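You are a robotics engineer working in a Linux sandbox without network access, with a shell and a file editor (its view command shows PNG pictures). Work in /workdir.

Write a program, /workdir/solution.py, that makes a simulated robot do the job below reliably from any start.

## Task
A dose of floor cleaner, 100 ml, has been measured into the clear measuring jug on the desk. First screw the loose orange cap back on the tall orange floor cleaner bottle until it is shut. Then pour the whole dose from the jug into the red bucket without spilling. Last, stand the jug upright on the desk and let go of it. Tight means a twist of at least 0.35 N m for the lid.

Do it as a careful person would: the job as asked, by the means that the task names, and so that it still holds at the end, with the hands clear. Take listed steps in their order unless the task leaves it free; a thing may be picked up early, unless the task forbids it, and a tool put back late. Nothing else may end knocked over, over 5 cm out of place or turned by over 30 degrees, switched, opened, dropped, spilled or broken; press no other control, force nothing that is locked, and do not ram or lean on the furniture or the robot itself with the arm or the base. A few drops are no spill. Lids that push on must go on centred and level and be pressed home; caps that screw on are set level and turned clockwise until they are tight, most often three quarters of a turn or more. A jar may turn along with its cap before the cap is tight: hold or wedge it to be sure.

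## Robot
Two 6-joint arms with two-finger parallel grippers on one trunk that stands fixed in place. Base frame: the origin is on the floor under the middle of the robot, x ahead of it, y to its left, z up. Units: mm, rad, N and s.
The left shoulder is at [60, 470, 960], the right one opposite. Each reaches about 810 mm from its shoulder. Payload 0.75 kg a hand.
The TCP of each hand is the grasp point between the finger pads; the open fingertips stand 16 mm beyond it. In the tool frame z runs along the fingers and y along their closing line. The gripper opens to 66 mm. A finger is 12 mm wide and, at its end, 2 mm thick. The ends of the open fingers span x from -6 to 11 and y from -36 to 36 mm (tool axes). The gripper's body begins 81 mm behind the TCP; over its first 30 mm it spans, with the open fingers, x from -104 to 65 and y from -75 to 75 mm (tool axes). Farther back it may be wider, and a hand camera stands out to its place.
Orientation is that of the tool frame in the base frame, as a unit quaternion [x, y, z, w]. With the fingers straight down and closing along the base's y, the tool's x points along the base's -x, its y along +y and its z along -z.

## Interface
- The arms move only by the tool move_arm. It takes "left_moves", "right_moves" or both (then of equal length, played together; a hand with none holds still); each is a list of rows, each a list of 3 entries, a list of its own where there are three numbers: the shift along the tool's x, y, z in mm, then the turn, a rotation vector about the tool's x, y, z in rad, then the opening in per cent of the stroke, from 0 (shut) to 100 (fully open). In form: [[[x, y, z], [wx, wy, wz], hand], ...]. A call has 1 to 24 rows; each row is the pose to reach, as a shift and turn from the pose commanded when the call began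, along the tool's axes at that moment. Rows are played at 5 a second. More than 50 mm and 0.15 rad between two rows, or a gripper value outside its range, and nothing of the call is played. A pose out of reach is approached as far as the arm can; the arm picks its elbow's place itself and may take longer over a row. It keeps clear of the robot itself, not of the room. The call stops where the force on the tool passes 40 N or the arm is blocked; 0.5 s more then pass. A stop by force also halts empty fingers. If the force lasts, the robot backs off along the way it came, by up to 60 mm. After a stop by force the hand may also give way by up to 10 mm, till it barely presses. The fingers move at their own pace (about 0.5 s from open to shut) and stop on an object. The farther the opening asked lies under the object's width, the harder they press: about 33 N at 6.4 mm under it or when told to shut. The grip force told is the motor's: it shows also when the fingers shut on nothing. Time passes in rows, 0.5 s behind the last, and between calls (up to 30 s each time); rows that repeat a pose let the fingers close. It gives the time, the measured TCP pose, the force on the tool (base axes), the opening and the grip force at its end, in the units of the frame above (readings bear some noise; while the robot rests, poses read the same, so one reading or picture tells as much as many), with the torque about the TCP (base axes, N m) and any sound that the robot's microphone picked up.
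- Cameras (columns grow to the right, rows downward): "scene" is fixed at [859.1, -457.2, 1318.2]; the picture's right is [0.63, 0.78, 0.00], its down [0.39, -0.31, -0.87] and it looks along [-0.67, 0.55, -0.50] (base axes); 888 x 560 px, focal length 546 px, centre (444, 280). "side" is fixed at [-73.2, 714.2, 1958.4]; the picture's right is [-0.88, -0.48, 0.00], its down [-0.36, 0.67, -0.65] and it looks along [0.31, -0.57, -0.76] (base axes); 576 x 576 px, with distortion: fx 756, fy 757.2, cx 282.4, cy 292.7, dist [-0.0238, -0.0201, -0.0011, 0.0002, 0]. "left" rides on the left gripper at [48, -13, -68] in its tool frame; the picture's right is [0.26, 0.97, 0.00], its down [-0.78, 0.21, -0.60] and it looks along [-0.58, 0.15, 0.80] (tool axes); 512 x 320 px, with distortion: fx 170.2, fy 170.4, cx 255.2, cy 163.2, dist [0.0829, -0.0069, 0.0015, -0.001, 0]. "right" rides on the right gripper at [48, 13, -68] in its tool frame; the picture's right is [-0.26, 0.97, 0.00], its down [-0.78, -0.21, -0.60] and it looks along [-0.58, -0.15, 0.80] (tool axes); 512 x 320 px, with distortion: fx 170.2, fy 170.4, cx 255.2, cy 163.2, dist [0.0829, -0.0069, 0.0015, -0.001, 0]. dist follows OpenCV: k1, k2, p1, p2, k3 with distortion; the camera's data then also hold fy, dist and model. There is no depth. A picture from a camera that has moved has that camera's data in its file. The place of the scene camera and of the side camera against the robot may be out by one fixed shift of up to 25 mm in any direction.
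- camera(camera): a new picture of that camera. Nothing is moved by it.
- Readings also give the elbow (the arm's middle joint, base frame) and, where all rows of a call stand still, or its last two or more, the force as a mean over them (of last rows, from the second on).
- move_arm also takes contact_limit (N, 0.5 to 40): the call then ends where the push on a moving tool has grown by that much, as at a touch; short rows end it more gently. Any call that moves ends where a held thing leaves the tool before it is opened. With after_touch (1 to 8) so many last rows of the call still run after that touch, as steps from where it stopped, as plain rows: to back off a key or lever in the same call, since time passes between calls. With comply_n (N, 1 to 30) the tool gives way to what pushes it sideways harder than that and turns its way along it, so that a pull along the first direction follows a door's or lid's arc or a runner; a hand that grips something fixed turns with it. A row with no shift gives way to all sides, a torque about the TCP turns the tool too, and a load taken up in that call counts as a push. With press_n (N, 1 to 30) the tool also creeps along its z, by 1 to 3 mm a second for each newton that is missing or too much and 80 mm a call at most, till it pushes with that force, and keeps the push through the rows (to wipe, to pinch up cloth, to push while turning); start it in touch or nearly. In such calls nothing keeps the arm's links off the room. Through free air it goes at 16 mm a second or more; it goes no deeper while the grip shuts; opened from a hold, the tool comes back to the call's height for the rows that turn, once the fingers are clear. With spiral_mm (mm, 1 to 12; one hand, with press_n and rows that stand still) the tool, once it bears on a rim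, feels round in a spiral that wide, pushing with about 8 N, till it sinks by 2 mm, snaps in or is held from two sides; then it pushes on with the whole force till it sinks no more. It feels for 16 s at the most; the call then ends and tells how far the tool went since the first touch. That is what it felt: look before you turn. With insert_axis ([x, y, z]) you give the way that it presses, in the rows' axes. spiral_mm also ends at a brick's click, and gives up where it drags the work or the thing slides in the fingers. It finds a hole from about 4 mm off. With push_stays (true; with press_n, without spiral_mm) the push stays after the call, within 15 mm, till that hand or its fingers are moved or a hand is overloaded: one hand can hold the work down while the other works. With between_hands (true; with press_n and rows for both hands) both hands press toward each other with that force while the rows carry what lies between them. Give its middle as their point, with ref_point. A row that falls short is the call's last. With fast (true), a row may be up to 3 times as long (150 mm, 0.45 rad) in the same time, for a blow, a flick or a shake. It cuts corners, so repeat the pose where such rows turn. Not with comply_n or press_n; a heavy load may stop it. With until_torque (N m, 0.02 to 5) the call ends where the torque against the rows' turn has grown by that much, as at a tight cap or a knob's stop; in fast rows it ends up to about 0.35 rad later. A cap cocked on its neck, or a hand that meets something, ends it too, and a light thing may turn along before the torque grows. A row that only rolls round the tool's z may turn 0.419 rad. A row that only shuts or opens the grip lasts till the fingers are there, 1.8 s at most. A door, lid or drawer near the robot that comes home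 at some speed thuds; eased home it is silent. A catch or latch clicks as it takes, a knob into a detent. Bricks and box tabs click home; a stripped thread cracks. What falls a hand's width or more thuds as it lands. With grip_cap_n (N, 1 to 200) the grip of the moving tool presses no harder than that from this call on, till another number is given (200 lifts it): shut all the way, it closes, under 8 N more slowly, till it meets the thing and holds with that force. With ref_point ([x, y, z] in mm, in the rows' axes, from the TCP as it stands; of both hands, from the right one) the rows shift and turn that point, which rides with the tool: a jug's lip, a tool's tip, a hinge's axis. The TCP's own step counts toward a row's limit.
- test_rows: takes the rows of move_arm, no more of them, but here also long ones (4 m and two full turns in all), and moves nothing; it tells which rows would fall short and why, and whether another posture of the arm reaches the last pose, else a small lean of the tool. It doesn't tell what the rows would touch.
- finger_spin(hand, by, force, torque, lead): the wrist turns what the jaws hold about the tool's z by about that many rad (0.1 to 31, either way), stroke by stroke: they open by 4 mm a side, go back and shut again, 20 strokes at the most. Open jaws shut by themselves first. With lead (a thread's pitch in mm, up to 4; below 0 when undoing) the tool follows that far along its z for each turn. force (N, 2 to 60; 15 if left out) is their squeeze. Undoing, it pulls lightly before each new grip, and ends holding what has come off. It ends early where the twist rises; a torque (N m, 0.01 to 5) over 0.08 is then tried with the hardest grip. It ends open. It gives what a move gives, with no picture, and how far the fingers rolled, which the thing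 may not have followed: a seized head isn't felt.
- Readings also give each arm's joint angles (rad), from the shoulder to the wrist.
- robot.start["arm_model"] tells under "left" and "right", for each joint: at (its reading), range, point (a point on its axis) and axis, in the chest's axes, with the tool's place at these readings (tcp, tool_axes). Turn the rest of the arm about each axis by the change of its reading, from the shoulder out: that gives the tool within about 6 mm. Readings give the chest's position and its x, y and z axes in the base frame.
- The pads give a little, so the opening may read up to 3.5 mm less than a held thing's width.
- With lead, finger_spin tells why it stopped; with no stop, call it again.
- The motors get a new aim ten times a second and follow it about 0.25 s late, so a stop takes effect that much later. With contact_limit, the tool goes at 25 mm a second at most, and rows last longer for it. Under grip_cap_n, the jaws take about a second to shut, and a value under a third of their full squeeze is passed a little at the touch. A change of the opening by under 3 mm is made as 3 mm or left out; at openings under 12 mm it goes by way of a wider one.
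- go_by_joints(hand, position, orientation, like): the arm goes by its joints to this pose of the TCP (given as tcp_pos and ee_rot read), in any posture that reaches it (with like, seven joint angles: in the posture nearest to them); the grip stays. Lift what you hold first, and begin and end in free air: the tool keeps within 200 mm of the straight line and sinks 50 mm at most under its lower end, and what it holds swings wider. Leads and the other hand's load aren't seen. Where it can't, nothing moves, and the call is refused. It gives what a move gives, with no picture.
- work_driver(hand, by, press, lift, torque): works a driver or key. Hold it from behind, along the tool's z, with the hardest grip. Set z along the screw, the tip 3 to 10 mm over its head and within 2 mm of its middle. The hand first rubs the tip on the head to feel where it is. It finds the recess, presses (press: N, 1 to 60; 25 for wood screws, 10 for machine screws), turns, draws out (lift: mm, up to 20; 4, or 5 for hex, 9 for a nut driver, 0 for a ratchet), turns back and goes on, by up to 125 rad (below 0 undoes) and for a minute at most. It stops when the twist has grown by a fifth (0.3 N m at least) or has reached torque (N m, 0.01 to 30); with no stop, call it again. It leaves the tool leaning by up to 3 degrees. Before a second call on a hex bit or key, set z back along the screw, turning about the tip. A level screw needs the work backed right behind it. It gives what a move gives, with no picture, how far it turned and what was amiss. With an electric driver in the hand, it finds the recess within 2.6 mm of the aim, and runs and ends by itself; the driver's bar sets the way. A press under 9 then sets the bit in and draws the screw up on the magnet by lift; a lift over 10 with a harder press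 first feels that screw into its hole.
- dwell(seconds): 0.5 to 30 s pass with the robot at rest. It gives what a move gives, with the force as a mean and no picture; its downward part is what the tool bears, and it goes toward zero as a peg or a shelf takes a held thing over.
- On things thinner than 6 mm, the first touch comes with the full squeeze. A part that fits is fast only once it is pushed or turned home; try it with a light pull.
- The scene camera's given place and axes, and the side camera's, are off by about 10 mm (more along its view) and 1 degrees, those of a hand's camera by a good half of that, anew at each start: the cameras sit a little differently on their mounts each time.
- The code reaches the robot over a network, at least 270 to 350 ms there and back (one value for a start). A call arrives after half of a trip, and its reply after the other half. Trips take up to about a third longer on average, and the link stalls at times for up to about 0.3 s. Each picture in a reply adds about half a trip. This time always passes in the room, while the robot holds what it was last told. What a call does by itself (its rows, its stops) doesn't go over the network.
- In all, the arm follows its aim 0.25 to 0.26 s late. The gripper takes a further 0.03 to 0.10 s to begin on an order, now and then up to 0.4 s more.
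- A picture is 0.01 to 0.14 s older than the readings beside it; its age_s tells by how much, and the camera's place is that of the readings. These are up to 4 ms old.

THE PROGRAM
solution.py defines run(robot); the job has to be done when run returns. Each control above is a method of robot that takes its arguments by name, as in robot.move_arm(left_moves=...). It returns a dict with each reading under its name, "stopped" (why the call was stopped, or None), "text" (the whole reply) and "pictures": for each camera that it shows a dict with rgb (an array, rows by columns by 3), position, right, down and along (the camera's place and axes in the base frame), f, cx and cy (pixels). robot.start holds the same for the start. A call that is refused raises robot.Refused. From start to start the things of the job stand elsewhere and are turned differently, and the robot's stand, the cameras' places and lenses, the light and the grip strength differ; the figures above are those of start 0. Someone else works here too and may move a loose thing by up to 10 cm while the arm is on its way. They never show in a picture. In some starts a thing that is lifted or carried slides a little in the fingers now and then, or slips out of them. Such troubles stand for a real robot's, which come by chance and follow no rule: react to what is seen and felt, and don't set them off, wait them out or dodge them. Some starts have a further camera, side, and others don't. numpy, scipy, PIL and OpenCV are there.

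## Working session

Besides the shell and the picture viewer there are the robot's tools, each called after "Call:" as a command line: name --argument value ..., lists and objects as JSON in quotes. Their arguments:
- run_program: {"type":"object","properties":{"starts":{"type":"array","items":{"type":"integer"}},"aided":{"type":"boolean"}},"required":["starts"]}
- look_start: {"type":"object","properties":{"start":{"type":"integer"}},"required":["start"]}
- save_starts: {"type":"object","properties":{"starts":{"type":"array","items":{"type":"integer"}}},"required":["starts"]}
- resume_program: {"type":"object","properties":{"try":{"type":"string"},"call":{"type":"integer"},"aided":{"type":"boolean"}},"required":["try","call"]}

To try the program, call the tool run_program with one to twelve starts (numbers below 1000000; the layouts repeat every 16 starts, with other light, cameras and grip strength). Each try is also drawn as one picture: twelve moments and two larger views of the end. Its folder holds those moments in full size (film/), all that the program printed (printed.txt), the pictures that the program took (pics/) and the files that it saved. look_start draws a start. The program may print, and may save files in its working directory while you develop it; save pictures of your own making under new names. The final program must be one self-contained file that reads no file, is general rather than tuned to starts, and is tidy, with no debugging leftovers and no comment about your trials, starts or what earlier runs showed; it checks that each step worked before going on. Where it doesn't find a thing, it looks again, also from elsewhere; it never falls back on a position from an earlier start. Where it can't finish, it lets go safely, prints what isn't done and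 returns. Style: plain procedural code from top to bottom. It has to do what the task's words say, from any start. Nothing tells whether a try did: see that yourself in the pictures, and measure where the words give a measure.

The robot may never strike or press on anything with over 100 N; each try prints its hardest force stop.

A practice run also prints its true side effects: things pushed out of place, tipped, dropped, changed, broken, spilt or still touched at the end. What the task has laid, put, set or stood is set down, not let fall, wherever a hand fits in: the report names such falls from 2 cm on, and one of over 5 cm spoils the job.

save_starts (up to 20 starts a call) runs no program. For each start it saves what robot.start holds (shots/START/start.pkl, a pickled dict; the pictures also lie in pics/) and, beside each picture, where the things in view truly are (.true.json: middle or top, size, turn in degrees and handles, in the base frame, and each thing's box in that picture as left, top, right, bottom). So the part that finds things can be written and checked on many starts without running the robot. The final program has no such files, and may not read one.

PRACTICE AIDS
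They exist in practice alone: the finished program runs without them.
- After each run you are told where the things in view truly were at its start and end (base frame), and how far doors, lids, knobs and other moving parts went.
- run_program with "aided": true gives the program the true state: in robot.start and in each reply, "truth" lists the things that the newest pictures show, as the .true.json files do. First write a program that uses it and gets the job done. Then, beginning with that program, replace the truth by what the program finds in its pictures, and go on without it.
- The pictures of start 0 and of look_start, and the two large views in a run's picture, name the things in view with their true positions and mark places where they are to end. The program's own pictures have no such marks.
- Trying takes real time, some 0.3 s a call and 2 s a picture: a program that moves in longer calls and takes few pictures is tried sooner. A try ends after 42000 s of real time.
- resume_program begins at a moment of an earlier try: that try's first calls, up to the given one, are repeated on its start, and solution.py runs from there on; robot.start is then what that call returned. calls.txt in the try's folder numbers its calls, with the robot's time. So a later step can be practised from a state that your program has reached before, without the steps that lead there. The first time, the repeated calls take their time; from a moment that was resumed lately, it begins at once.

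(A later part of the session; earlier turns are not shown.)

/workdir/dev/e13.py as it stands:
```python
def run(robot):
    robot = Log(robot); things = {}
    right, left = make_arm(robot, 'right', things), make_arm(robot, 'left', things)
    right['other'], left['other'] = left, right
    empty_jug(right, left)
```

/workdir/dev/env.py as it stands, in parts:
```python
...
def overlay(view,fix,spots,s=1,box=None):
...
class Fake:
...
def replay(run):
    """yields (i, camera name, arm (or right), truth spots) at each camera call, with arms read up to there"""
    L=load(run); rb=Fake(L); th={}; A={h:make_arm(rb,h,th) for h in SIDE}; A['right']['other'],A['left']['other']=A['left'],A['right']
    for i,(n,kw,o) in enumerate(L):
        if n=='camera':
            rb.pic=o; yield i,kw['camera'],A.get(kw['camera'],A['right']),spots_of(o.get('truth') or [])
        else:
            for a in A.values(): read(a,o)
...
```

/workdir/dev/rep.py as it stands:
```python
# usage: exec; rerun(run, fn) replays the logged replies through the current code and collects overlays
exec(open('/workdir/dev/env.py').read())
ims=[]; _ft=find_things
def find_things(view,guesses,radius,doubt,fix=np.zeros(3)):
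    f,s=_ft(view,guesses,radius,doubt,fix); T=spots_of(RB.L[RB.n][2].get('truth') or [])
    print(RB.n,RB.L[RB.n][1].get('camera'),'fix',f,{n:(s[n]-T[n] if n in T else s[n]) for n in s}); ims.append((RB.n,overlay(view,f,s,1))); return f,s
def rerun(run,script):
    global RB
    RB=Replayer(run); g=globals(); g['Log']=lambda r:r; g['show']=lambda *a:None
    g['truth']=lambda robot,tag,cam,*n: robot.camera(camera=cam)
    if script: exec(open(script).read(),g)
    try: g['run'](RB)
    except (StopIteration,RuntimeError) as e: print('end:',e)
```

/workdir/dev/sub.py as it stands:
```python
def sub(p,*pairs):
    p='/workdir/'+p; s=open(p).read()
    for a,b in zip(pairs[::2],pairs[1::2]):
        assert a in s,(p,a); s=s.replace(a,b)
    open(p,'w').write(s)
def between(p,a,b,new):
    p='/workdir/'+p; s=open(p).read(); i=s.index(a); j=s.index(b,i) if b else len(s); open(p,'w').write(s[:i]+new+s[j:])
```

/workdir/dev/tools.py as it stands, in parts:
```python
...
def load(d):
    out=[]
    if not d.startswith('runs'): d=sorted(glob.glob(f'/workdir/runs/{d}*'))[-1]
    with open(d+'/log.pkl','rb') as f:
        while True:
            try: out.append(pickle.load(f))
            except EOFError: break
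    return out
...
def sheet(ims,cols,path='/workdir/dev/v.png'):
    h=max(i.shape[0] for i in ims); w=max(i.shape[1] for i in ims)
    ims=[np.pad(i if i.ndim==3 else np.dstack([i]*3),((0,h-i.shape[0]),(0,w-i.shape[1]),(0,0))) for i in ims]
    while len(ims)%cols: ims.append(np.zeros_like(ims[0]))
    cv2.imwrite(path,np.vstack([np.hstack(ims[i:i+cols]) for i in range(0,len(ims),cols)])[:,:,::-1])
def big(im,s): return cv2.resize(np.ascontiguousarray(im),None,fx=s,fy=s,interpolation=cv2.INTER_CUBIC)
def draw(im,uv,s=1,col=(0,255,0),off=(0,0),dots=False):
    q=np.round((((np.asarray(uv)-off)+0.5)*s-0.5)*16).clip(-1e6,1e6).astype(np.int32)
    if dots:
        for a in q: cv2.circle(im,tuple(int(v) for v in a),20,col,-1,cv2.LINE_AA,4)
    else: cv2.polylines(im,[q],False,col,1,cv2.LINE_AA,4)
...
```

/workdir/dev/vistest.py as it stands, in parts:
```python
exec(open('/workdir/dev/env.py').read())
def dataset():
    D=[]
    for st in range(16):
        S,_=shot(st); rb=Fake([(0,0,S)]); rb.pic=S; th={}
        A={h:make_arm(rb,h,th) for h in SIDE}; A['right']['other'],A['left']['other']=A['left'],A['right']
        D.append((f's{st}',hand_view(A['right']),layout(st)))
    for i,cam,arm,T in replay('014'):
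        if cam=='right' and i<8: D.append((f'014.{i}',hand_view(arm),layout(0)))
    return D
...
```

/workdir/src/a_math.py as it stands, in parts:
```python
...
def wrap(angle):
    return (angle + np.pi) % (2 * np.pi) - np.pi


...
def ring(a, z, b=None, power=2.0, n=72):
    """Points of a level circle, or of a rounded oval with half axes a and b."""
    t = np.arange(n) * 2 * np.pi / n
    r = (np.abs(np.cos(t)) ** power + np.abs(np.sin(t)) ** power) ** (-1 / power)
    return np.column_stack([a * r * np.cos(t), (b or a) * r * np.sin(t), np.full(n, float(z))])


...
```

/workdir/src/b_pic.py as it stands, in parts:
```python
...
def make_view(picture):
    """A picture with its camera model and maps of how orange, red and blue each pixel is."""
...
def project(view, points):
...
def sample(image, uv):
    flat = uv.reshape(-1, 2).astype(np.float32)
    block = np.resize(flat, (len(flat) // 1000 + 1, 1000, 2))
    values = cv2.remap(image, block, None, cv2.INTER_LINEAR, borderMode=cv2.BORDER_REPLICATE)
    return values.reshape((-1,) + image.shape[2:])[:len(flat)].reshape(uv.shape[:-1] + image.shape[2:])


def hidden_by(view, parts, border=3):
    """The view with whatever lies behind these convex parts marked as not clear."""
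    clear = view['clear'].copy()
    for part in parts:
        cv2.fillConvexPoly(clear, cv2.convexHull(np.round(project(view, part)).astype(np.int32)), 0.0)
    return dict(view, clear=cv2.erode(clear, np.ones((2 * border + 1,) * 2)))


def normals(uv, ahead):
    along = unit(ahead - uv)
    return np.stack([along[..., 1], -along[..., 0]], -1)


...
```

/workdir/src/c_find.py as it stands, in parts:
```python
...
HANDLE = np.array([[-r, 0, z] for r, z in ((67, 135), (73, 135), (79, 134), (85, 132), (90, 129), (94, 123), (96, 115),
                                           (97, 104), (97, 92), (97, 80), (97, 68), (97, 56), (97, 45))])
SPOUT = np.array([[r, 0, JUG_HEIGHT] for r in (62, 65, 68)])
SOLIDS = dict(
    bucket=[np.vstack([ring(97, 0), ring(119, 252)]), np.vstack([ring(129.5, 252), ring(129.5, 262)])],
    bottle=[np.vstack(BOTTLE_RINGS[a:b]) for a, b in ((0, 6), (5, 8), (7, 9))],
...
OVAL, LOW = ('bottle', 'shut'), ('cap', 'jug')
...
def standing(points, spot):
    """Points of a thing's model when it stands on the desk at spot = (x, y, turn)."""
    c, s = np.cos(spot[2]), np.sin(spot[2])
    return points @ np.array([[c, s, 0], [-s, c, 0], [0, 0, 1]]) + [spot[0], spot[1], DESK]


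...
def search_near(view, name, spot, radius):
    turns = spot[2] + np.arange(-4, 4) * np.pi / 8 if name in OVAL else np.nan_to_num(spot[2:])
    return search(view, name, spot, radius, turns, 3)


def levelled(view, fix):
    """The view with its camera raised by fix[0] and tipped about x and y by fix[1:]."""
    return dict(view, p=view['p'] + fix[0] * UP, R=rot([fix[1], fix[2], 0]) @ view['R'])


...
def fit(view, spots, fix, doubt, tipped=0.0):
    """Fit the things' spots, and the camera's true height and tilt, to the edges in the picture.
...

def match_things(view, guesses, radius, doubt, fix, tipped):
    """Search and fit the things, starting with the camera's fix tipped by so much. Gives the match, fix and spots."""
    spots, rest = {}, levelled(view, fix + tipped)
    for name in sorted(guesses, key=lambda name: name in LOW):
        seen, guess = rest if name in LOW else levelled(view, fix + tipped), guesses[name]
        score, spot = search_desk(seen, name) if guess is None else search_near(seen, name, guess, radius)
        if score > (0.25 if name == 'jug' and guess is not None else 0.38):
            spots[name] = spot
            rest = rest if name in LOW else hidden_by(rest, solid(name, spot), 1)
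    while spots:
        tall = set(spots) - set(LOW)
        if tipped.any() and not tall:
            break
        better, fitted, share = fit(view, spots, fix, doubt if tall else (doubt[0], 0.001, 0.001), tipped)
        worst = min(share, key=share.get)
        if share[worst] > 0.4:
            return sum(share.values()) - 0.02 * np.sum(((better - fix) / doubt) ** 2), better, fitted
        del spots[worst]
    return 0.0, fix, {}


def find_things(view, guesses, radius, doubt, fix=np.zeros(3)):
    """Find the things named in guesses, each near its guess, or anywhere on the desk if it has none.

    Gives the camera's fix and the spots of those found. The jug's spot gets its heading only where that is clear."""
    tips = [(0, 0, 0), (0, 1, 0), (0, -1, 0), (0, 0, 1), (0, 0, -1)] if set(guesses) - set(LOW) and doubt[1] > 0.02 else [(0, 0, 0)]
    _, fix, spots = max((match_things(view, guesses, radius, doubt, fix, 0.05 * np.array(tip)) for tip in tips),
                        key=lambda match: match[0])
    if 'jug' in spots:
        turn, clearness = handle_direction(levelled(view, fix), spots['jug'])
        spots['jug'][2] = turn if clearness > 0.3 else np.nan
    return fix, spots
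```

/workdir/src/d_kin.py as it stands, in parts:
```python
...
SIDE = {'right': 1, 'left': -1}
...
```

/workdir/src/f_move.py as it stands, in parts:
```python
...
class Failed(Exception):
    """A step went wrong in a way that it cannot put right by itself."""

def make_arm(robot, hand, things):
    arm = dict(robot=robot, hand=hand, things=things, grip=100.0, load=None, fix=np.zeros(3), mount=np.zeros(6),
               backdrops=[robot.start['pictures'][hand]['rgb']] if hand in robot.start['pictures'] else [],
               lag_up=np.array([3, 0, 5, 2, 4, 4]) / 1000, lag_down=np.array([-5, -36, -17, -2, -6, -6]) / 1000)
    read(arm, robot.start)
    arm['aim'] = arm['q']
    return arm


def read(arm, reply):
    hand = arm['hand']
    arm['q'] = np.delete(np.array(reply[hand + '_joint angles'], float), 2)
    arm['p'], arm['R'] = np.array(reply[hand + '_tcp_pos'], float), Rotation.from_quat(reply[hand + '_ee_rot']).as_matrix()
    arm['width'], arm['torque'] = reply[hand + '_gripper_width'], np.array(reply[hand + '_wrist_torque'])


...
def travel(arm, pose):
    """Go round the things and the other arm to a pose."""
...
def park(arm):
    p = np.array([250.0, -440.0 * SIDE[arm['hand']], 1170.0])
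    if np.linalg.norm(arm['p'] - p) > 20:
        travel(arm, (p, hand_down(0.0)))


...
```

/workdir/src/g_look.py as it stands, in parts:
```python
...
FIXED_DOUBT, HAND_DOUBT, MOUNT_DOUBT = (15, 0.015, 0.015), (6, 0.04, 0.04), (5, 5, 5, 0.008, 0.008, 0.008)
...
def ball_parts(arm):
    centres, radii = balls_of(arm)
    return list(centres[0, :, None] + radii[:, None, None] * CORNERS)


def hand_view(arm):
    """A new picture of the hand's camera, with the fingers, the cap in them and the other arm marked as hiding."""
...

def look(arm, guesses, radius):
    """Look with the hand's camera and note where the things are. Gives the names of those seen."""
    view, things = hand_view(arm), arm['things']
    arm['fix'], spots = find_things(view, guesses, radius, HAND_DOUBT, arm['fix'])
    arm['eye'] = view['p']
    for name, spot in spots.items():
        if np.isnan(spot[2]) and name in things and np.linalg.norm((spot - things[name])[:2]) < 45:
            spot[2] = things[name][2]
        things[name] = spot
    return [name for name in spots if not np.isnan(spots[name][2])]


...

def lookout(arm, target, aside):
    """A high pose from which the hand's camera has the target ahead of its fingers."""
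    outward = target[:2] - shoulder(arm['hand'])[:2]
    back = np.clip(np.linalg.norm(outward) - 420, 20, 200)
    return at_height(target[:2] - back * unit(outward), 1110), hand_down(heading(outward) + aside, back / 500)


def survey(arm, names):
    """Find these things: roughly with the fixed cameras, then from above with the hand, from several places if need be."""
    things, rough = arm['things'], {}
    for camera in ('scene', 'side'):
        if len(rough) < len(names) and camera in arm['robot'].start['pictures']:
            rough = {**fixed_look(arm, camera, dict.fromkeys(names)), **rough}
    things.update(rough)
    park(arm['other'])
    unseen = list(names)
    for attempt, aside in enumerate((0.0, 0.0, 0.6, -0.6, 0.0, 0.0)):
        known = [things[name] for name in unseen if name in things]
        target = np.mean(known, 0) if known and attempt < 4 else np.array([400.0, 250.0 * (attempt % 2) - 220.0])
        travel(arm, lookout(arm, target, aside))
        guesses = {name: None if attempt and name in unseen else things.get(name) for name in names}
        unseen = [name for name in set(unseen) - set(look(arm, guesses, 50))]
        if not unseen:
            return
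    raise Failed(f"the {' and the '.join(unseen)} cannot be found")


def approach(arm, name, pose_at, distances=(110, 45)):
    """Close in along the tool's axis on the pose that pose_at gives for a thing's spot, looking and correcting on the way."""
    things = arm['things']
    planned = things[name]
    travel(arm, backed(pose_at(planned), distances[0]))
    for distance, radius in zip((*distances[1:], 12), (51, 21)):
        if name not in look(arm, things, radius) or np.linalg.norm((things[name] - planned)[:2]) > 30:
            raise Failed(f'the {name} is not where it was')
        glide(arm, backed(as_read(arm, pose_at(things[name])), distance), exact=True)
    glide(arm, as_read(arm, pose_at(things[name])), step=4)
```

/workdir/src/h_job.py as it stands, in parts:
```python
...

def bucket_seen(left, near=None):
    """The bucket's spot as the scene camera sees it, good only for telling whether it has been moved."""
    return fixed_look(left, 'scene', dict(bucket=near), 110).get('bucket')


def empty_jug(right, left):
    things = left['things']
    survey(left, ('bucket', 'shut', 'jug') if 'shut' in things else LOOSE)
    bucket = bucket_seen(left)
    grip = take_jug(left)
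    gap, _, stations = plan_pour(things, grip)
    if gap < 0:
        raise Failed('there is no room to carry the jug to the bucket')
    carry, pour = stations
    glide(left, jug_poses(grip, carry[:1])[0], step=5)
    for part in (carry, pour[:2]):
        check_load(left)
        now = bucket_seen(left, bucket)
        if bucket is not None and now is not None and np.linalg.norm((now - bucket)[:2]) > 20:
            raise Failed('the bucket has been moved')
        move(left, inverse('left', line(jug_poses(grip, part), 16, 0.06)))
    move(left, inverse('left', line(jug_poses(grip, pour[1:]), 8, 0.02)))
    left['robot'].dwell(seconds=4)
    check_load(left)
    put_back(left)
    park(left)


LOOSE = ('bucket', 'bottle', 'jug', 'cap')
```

View /workdir/runs/018_start2/film.png

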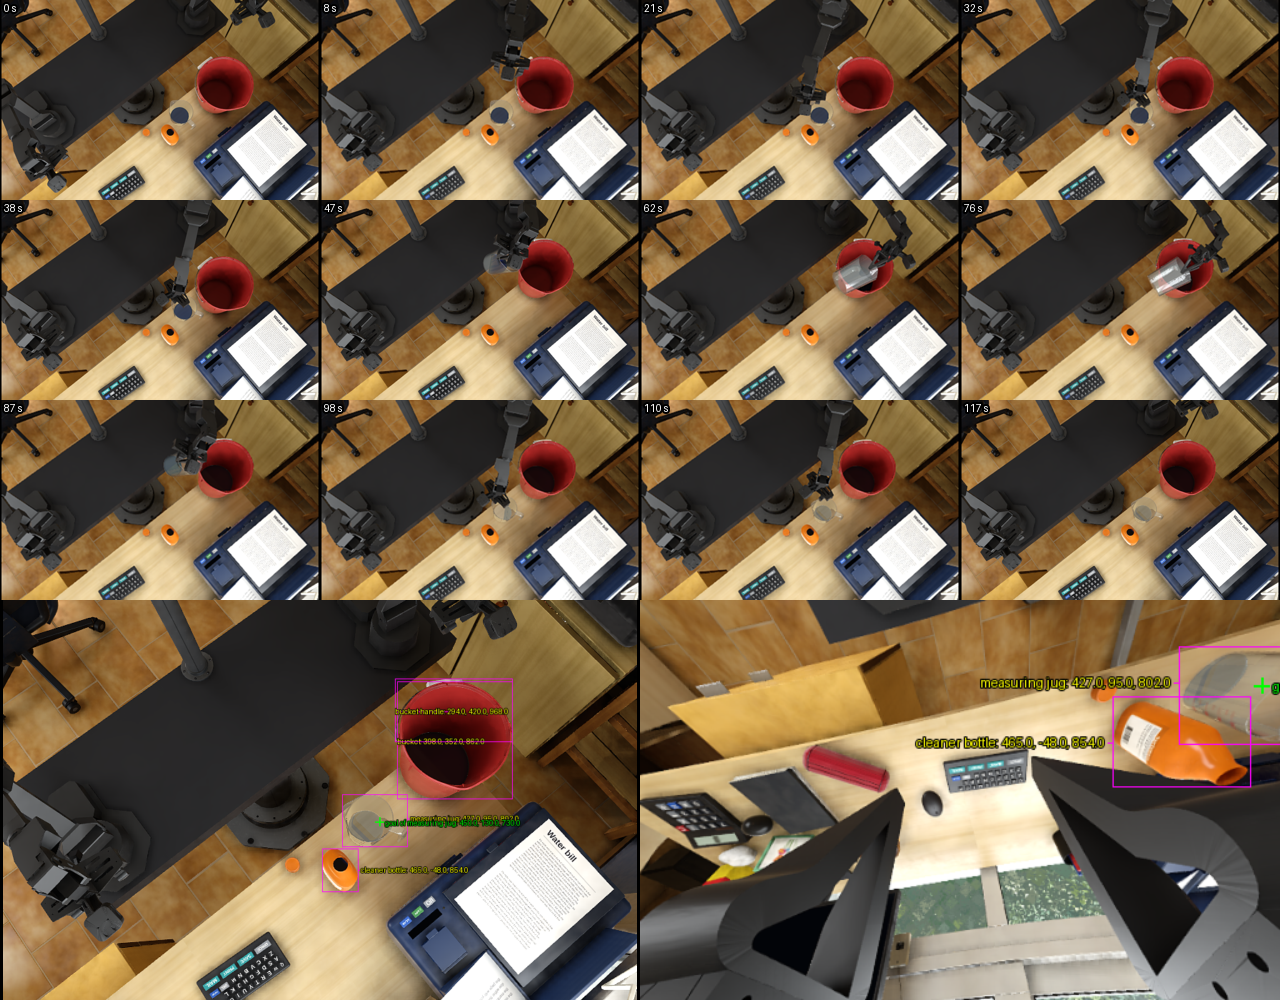

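```bash
cd /workdir && cat > /tmp/r.py <<'E'
exec(open('/workdir/dev/rep.py').read())
L=load('runs/018_start2')
for i,(n,kw,o) in enumerate(L):
    if n=='camera': print(i,kw['camera'],[(t['name'][:9],t['centre'],t['yaw'],t.get('tilt')) for t in o['truth'] if t['name'] in('bucket','measuring jug')])
    elif i>12: print(i,n[:4],o['t'],o['left_tcp_pos'],'F',o['left_force'],'w',o['left_gripper_width'],[l for l in o['text'].split('\n') if 'sound' in l or 'hear' in l])
fs=sorted(glob.glob('runs/018_start2/film/*'))
out=[]
for f in fs[4:10]:
    im=cv2.imread(f)[:,:,::-1]; h,w=im.shape[:2]; out.append(big(im[0:int(.72*h),int(.42*w):int(.92*w)],500/(.5*w)))
sheet(out,3)
E
python3 /tmp/r.py
```

```text
1 scene [('measuring', [429.0, 66.0, 802.0], 4.0, 0), ('bucket', [450.0, 290.0, 862.0], -90.0, 0)]
4 left [('measuring', [429.0, 66.0, 802.0], 4.0, 0), ('bucket', [450.0, 290.0, 862.0], -90.0, 0)]
6 left [('measuring', [429.0, 66.0, 802.0], 4.0, 0), ('bucket', [450.0, 290.0, 862.0], -90.0, 0)]
7 scene [('measuring', [429.0, 66.0, 802.0], 4.0, 0), ('bucket', [450.0, 290.0, 862.0], -90.0, 0)]
10 left [('measuring', [429.0, 66.0, 802.0], 4.0, 0), ('bucket', [450.0, 290.0, 862.0], -90.0, 0)]
13 move 27.4 [353.3, 77.6, 902.8] F [3.4, -5.0, 3.7] w 50.1 []
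14 move 28.6 [354.3, 76.3, 906.1] F [-9.0, 10.7, -1.9] w 50.1 []
15 left [('measuring', [429.0, 66.0, 802.0], 4.0, 0), ('bucket', [450.0, 290.0, 862.0], -90.0, 0)]
16 move 30.5 [355.5, 70.2, 877.9] F [1.8, -0.9, 6.2] w 50.1 []
17 move 31.7 [352.1, 71.0, 873.6] F [1.5, -1.1, 6.3] w 50.1 []
18 move 33.5 [351.1, 68.1, 862.8] F [2.9, -1.1, 6.0] w 50.1 []
19 move 35.6 [351.4, 67.7, 862.6] F [-5.8, 8.5, 2.2] w 3.9 []
20 move 37.6 [349.9, 67.3, 882.6] F [1.8, 0.0, -13.0] w 3.9 []
21 scene [('measuring', [422.0, 98.0, 821.0], 30.0, 2), ('bucket', [450.0, 290.0, 862.0], -90.0, 0)]
22 move 43.9 [308.8, 94.7, 1096.7] F [13.1, -17.0, 3.5] w 3.9 []
23 move 47.1 [262.5, 158.3, 1143.5] F [11.9, -10.4, 6.1] w 3.8 []
24 scene [('measuring', [265.0, 192.0, 1054.0], 73.0, 36), ('bucket', [387.0, 348.0, 862.0], -129.0, 0)]
25 move 51.2 [366.2, 177.5, 1182.7] F [-13.3, 4.8, -11.5] w 3.8 []
26 move 56.8 [416.1, 224.2, 1175.8] F [16.6, -5.0, 2.1] w 3.8 []
27 move 62.4 [430.1, 282.5, 1168.7] F [0.5, -2.9, 3.8] w 3.6 []
28 move 65.2 [433.2, 299.2, 1168.5] F [0.3, -0.7, 3.1] w 3.6 []
29 dwel 70.0 [432.9, 299.8, 1167.7] F [-1.8, -0.9, 1.8] w 3.6 []
30 move 75.7 [423.8, 250.2, 1165.2] F [3.3, 1.8, -9.3] w 3.6 []
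31 move 81.4 [384.4, 195.0, 1176.7] F [-14.5, 5.2, -10.2] w 3.6 []
32 move 87.0 [267.3, 151.0, 1129.8] F [-9.5, 9.9, -11.0] w 3.6 []
33 move 92.7 [348.7, 65.9, 1002.1] F [0.4, -1.7, 4.6] w 3.6 []
34 move 95.9 [349.1, 66.8, 879.8] F [1.8, -1.3, 5.2] w 3.6 []
35 move 97.1 [350.3, 66.3, 874.7] F [0.5, -1.7, 5.3] w 3.6 []
36 move 98.3 [351.3, 68.7, 872.2] F [9.1, -11.4, -3.0] w 3.6 []
37 move 99.6 [348.9, 72.3, 871.3] F [-0.2, 1.1, -8.9] w 3.6 []
38 move 100.8 [351.2, 69.8, 872.6] F [1.4, -3.8, -7.3] w 3.6 []
39 move 102.0 [352.9, 69.2, 869.3] F [0.8, 0.1, 5.3] w 3.6 []
40 move 103.2 [352.4, 68.9, 867.1] F [-3.6, 5.8, 2.3] w 3.6 []
41 move 104.5 [352.4, 68.0, 865.2] F [-7.6, 12.2, 1.7] w 3.6 []
42 move 105.7 [353.3, 66.2, 864.0] F [2.9, -4.2, 8.3] w 3.6 []
43 move 108.3 [353.1, 65.9, 863.9] F [1.5, -2.9, 0.6] w 50.3 []
44 move 110.1 [345.2, 86.1, 938.2] F [5.4, -5.4, -5.6] w 50.3 []
45 move 115.8 [258.0, 426.4, 1167.8] F [8.1, -3.1, 4.9] w 50.3 []
46 move 117.2 [242.3, 437.6, 1172.9] F [7.3, -4.5, 5.5] w 50.3 []
```

View /workdir/dev/v.png

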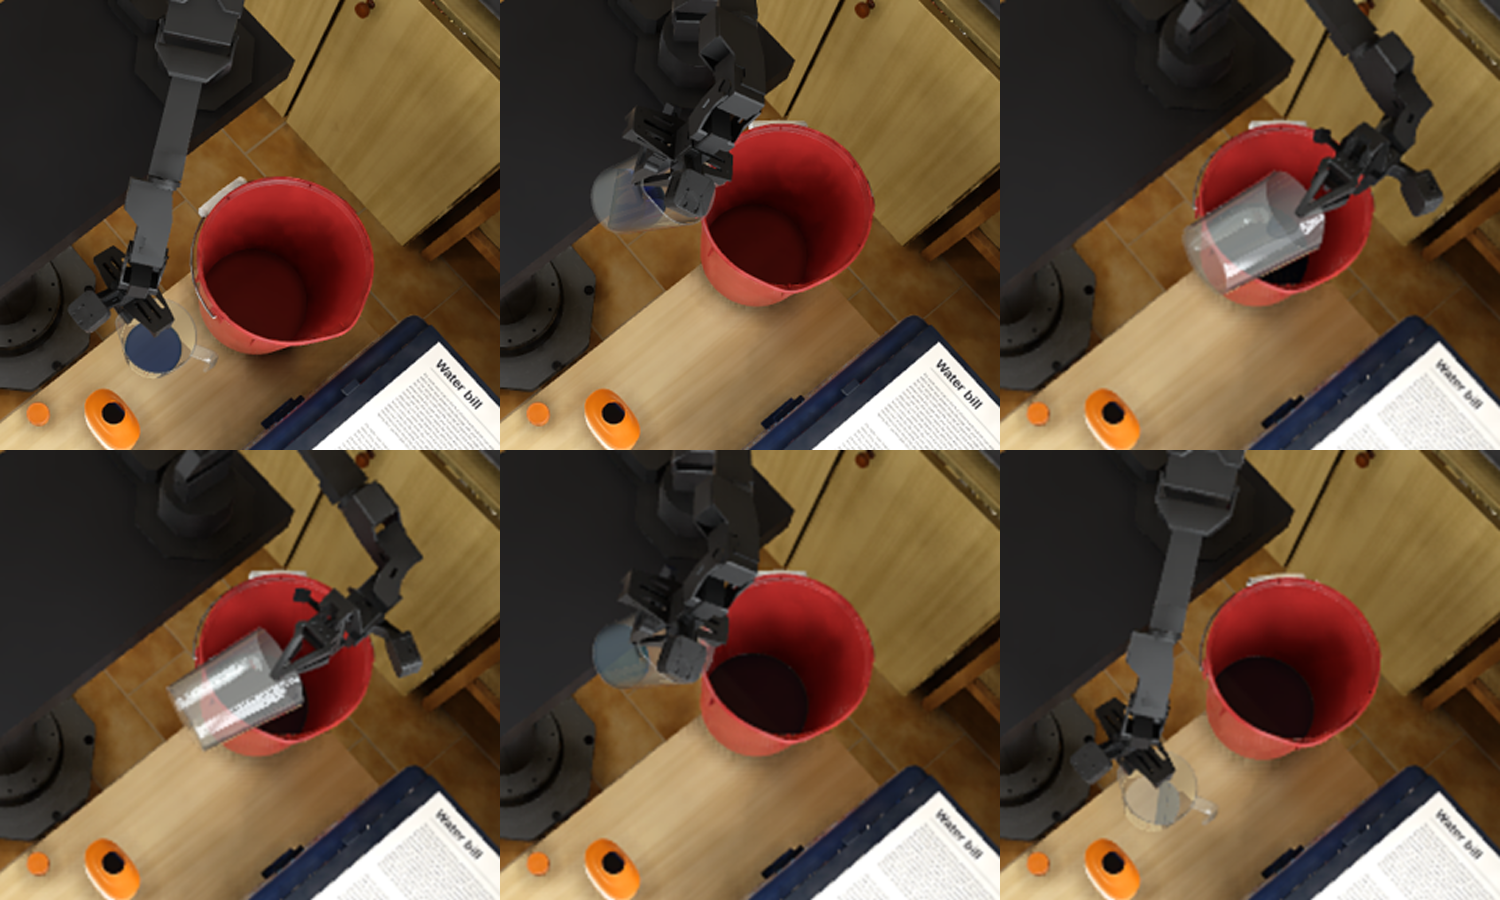

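```bash
cd /workdir && cat > /tmp/r.py <<'E'
exec(open('/workdir/dev/rep.py').read())
_pj=plan_jug
def plan_jug(th):
    g=_pj(th); print('things',th,'grip',g['pours'],g['p']); return g
_hd=handle_direction
def handle_direction(v,s):
    r=_hd(v,s); print('   heading',np.degrees(r[0]),r[1]); return r
rerun('runs/018_start2','dev/e13.py')
sheet([big(i,1.5) for n,i in ims if i.shape[0]==320],2)
E
python3 /tmp/r.py | cut -c1-260
```

```text
   heading 181.99934274269998 0.6218769979297025
1 scene fix [-5.81 -0.02  0.02] {'bucket': array([  3.61, -12.94,   1.92]), 'bottle': array([ 3.56, -9.78, -3.15]), 'jug': array([  2.87, -13.  ,  -0.03]), 'cap': array([ 373.28, -143.27,   -0.  ])}
   heading 99.20186509730502 0.03829595793607099
4 left fix [-2.3   0.    0.02] {'bottle': array([ 5.19,  6.63, -3.11]), 'jug': array([3.2 , 1.96,  nan]), 'cap': array([ 379.84, -129.59,   -0.04])}
6 left fix [-2.33 -0.03  0.01] {'bucket': array([ 3.32, -2.55,  1.68]), 'cap': array([ 391.46, -144.13,    0.07])}
7 scene fix [-10.32  -0.04   0.01] {'bucket': array([ 16.65, -42.93,   1.73])}
things {'bucket': array([453.32, 287.45,   0.11]), 'bottle': array([470.19, -41.37,   0.04]), 'jug': array([417.54,  66.94,   3.18]), 'cap': array([ 391.46, -144.13,    0.07])} grip -2.4085543677521746 [ 43.1   38.81 128.  ]
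   heading 137.14008732110975 0.4204092537707853
10 left fix [-0.69  0.02  0.03] {'bottle': array([-3.56,  3.47, -3.11]), 'jug': array([-3.39,  1.72, -0.82]), 'cap': array([-0.61, -1.35,  1.48])}
   heading 183.50442568750012 0.2393914169711837
15 left fix [-2.08  0.02  0.03] {'jug': array([-7.08,  3.97,   nan]), 'cap': array([-4.25,  6.28,  0.71])}
21 scene fix [-9.78 -0.04  0.01] {'bucket': array([ 17.11, -40.53,   1.75])}
24 scene fix [0. 0. 0.] {}
```

View /workdir/dev/v.png

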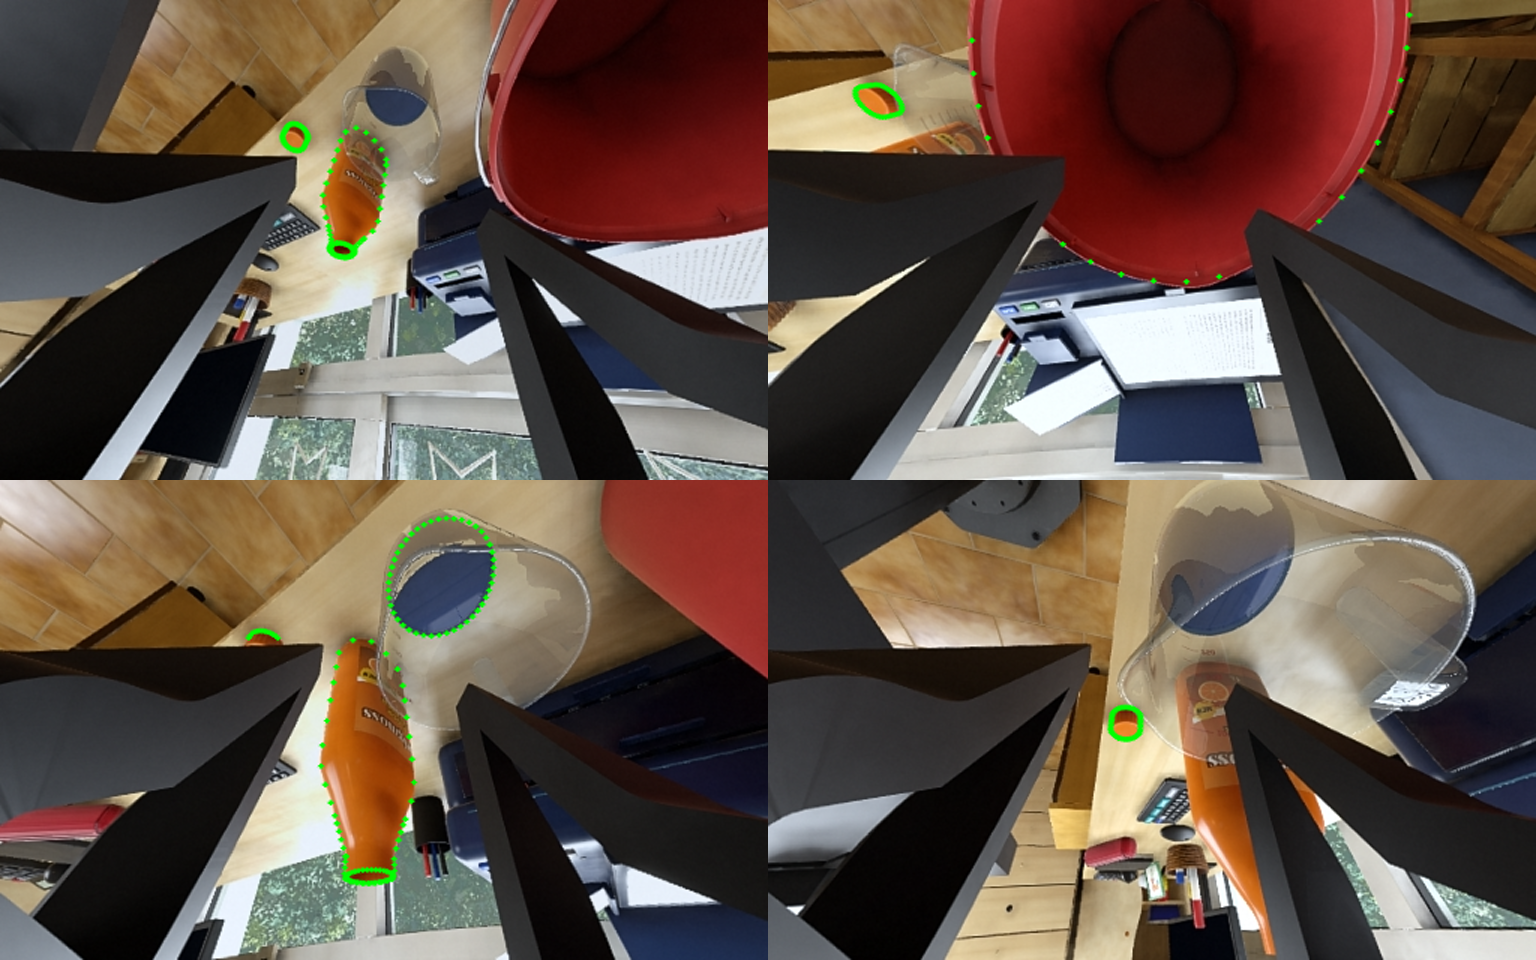

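```bash
cd /workdir && python3 - <<'E'
exec(open('dev/sub.py').read())
between('src/c_find.py',"def handle_direction","def match_things",'''def handle_votes(view, spot):
    """For each heading of the jug, how much of the faint ridge of haze that its handle and spout make is there,
    and how much of it could be seen."""
    votes = np.zeros((2, len(HEADINGS)))
    for middle in (HANDLE, SPOUT):
        points = np.array([standing(middle, (*spot[:2], turn)) for turn in HEADINGS])
        uv, scale = project(view, points), view['focal'][0] / ((points - view['p']) @ view['R'][:, 2]).clip(20)
        along = np.gradient(uv, axis=1)
        beside = uv + np.multiply.outer([1, -1], normals(uv, uv + along) * 16 * scale[..., None])
        left, right = sample(view['haze'], uv) - sample(view['haze'], beside)
        on_liquid = sample(view['blue'], beside).min(0) > 0.7
        ridge = np.where(on_liquid, np.minimum(np.abs(left), np.abs(right)) * (left * right > 0), np.minimum(left, right))
        weight = np.minimum(np.linalg.norm(along, axis=2) / (4 * scale), 1) * sample(view['clear'], beside).min(0)
        votes += [(np.clip(ridge / 0.07, -0.3, 1) * weight).sum(1), weight.sum(1)]
    return votes


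def jug_heading(votes):
    """The heading of the jug's spout that the votes favour, and how clearly."""
    score = votes[0] / (votes[1] + 4)
    apart = wrap(HEADINGS - HEADINGS[score.argmax()])
    weight = np.maximum(score - 0.7 * score.max(), 0) * (np.abs(apart) < 0.25) + 1e-9 * (apart == 0)
    return wrap(HEADINGS[score.argmax()] + apart @ weight / weight.sum()), score.max() - score[np.abs(apart) > 0.4].max()


''')
between('src/c_find.py',"    Gives the camera's fix and the spots of those found. The jug","\n\n\n",'''    Gives the camera's fix and the spots of those found."""
    tips = [(0, 0, 0)]
    if set(guesses) - set(LOW) and doubt[1] > 0.02:
        tips += [(0, 0.05, 0), (0, -0.05, 0), (0, 0, 0.05), (0, 0, -0.05)]
    return max((match_things(view, guesses, radius, doubt, fix, np.array(tip)) for tip in tips), key=lambda match: match[0])[1:]''')
sub('src/c_find.py',"SOLIDS = dict(\n","HEADINGS = np.radians(np.arange(0, 360, 2))\nSOLIDS = dict(\n")
between('src/g_look.py',"def look(","def lookout",'''def note(arm, view, spots):
    """Note where the things are in this view. The jug's heading goes by all views since the last survey."""
    if 'jug' in spots:
        arm['memory']['votes'] += handle_votes(view, spots['jug'])
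        spots['jug'][2] = jug_heading(arm['memory']['votes'])[0]
    arm['things'].update(spots)


def look(arm, guesses, radius):
    """Look with the hand's camera and note where the things are. Gives the names of those seen."""
    view = hand_view(arm)
    arm['fix'], spots = find_things(view, guesses, radius, HAND_DOUBT, arm['fix'])
    arm['eye'] = view['p']
    note(arm, levelled(view, arm['fix']), spots)
    return set(spots)


def fixed_view(arm, camera):
    view = make_view(arm['robot'].camera(camera=camera)['pictures'][camera])
    return hidden_by(view, ball_parts(arm) + ball_parts(arm['other']), 1)


def check_unmoved(arm, names):
    """Make sure, by the fixed cameras, that these things still stand where they did at the last survey."""
    for camera, (fix, before) in arm['memory']['fixed'].items():
        guesses = {name: before[name] for name in names if name in before}
        now = find_things(fixed_view(arm, camera), guesses, 111, (0.01, 1e-5, 1e-5), fix)[1] if guesses else {}
        for name, spot in now.items():
            if np.linalg.norm((spot - before[name])[:2]) > 15:
                raise Failed(f'the {name} has been moved')
        names = [name for name in names if name not in now]


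''')
between('src/g_look.py',"    things, rough = arm['things'], {}","def approach",'''    things, memory = arm['things'], arm['memory']
    memory.update(votes=np.zeros((2, len(HEADINGS))), fixed={})
    park(arm['other'])
    for camera in ('side', 'scene'):
        if camera in arm['robot'].start['pictures']:
            view = fixed_view(arm, camera)
            fix, spots = find_things(view, dict.fromkeys(names), 0, FIXED_DOUBT)
            memory['fixed'] = {camera: (fix, spots), **memory['fixed']}
            note(arm, levelled(view, fix), spots)
    unseen = set(names)
    for attempt, aside in enumerate((0.0, 0.0, 0.6, -0.6, 0.0, 0.0)):
        known = [things[name] for name in unseen if name in things]
        target = np.mean(known, 0) if known and attempt < 4 else np.array([400.0, 250.0 * (attempt % 2) - 220.0])
        travel(arm, lookout(arm, target, aside))
        unseen -= look(arm, {name: None if attempt > 1 and name in unseen else things.get(name) for name in names}, 50)
        if jug_heading(memory['votes'])[1] < 0.25 - 0.03 * attempt:
            unseen.add('jug')
        if not unseen:
            return
    raise Failed(f"the {' and the '.join(sorted(unseen))} cannot be found")


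''')
between('src/f_move.py',"def make_arm","def read",'''def make_arms(robot):
    """The right and the left arm. They share what is known of the things."""
    things, memory, arms = {}, {}, []
    for hand in SIDE:
        arm = dict(robot=robot, hand=hand, things=things, memory=memory, grip=100.0, load=None, fix=np.zeros(3),
                   mount=np.zeros(6), backdrops=[robot.start['pictures'][hand]['rgb']] if hand in robot.start['pictures'] else [],
                   lag_up=np.array([3, 0, 5, 2, 4, 4]) / 1000, lag_down=np.array([-5, -36, -17, -2, -6, -6]) / 1000)
        read(arm, robot.start)
        arm['aim'] = arm['q']
        arms.append(arm)
    arms[0]['other'], arms[1]['other'] = arms[1], arms[0]
    return arms


''')
between('src/h_job.py',"def bucket_seen","def empty_jug","")
sub('src/h_job.py',"    bucket = bucket_seen(left)\n","","""        now = bucket_seen(left, bucket)
        if bucket is not None and now is not None and np.linalg.norm((now - bucket)[:2]) > 20:
            raise Failed('the bucket has been moved')
""","""        check_unmoved(left, ['bucket'])
""")
sub('dev/env.py',"L=load(run); rb=Fake(L); th={}; A={h:make_arm(rb,h,th) for h in SIDE}; A['right']['other'],A['left']['other']=A['left'],A['right']","L=load(run); rb=Fake(L); A=dict(zip(SIDE,make_arms(rb)))")
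sub('dev/vistest.py',"A={h:make_arm(rb,h,th) for h in SIDE}; A['right']['other'],A['left']['other']=A['left'],A['right']","A=dict(zip(SIDE,make_arms(rb)))")
E
cat > /tmp/r.py <<'E'
exec(open('/workdir/dev/env.py').read())
for run in ('runs/018_start2','runs/018_start0'):
  votes=np.zeros((2,180)); fx=None; out=[]
  for i,cam,arm,T in replay(run):
    if cam=='scene':
        v=fixed_view(arm,cam)
        if fx is None: fx,sp=find_things(v,dict.fromkeys(LOOSE),0,FIXED_DOUBT); b=sp['bucket']; fix=fx
        else:
            print(i,search_near(levelled(v,fx),'bucket',b,111)); s=search_near(levelled(v,fx),'bucket',b,111)[1]
            f,s,sh=fit(v,dict(bucket=s),fx,(.01,1e-5,1e-5)); print('   ',s['bucket']-b,sh); out.append(overlay(v,f,s,1)[100:480,330:830]); continue
    else:
        v=hand_view(arm); fix,sp=find_things(v,T,40,HAND_DOUBT)
    if 'jug' in sp:
        w=handle_votes(levelled(v,fix),sp['jug']); votes+=w; print(i,cam,jug_heading(w),jug_heading(votes),T['jug'][2])
  if run.endswith('2'): sheet(out,3)
E
python3 /tmp/r.py | cut -c1-200 | sed 's/np.float..//g'
```

```text
1 scene ((-3.106570942457946), (0.4612168363633707)) ((-3.106570942457946), (0.4612168363633707)) 3.2114058236695664
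4 left ((1.730748740735745), (0.022958283995994422)) ((-3.0859328570145417), (0.27100295543018804)) 3.2114058236695664
7 ((0.7556919), array([453.61, 280.06,   0.35]))
    [-0.29  0.29  0.11] {'bucket': (0.666388349991405)}
10 left ((2.4007476151765985), (0.15107753546489566)) ((-3.092350496665862), (0.22458497686692663)) 3.2114058236695664
15 left ((-3.085578252029581), (0.17208666145220042)) ((-3.0902214805394097), (0.2673767050818948)) 3.2114058236695664
21 ((0.82209975), array([456.61, 277.06,   0.35]))
    [-0.18  0.1   0.11] {'bucket': (0.7872340425531915)}
24 ((0.79690933), array([390.61, 337.06,   0.35]))
    [-63.14  57.31  -0.5 ] {'bucket': (0.7431841130932346)}
1 scene ((1.5619148890340044), (0.22625515016969922)) ((1.5619148890340044), (0.22625515016969922)) 6.283185307179586
5 left ((-0.026254436271942794), (0.07517829735110226)) ((1.5358897417550104), (0.07314904415319717)) 6.283185307179586
7 left ((0.05831721210521934), (0.29348094980285316)) ((0.04715958072063575), (0.09267460014269968)) 6.283185307179586
8 ((0.7841576), array([417.35, 209.26,   0.19]))
    [ 0.33 -0.3   0.01] {'bucket': (0.5045045045045045)}
12 left ((0.13750322681816085), (0.01764240234107778)) ((0.06994818245597578), (0.09953181298014752)) 6.283185307179586
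17 left ((-2.0866962190991405), (0.041265181314409594)) ((0.07794363367991419), (0.11892765934394373)) 6.283185307179586
25 ((0.7843487), array([417.35, 209.26,   0.19]))
    [ 0.53 -0.34  0.08] {'bucket': (0.5535714285714286)}
28 ((0.78851223), array([417.35, 209.26,   0.19]))
    [ 0.62 -0.67 -0.01] {'bucket': (0.5267857142857143)}
```

View /workdir/dev/v.png

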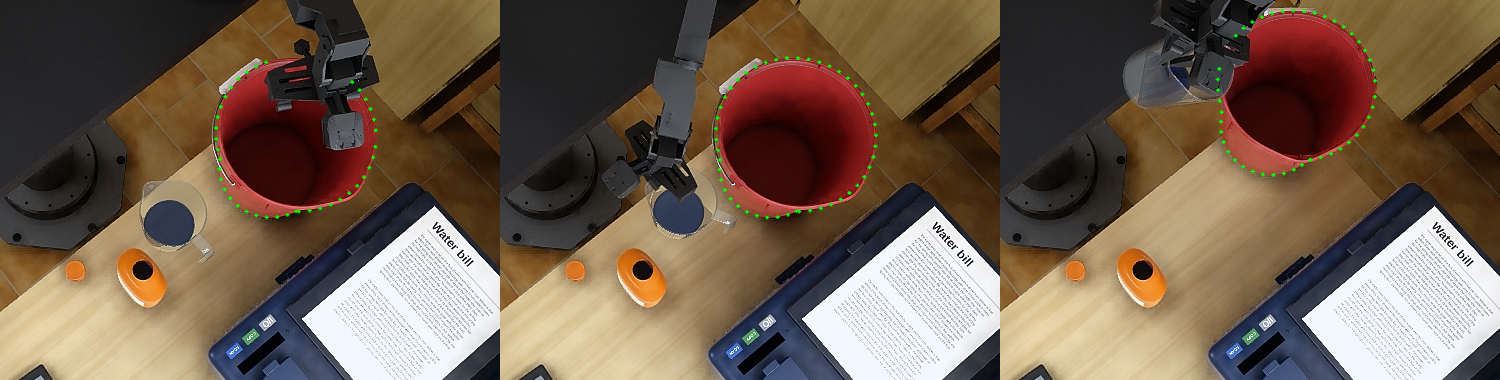

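```bash
cd /workdir && cat > /tmp/r.py <<'E'
exec(open('/workdir/dev/env.py').read())
out=[]
for i,cam,arm,T in replay('runs/018_start0'):
    if cam in SIDE:
        v=hand_view(arm); fix,sp=find_things(v,T,40,HAND_DOUBT); w=levelled(v,fix); s=np.r_[sp['jug'][:2],0]; print(i,fix,{n:sp[n]-T[n] for n in sp})
        box=(120,0,390,200); im=big(v['image'].astype(np.uint8)[box[1]:box[3],box[0]:box[2]],1.5)
        hz=big(np.clip((v['haze']-np.median(v['haze'][box[1]:box[3],box[0]:box[2]]))*300+128,0,255).astype(np.uint8)[box[1]:box[3],box[0]:box[2]],1.5); hz=np.dstack([hz]*3)
        hz[big(v['clear'][box[1]:box[3],box[0]:box[2]],1.5)<.5,2]=255
        draw(hz,project(w,standing(np.vstack([HANDLE,SPOUT]),s)),1.5,off=box[:2],dots=True); draw(hz,project(w,standing(ring(59,145,n=24),s)),1.5,(255,0,0),off=box[:2],dots=True)
        out+=[im,hz]
sheet(out[::2]+out[1::2],4)
E
python3 /tmp/r.py | cut -c1-220
```

```text
5 [ 1.53 -0.02 -0.02] {'bottle': array([5.52, 4.9 , 0.01]), 'jug': array([7.08, 1.19, 0.09])}
7 [ 0.01 -0.    0.01] {'bucket': array([-8.88,  8.72, -0.12]), 'jug': array([-11.71,   8.1 ,   0.22])}
12 [-1.59 -0.01  0.  ] {'bucket': array([ 4.3 , 12.08,  0.58]), 'jug': array([ 2.53,  8.2 , -0.11])}
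17 [-5.06 -0.    0.  ] {'jug': array([ 0.8 ,  9.02, -0.06])}
```

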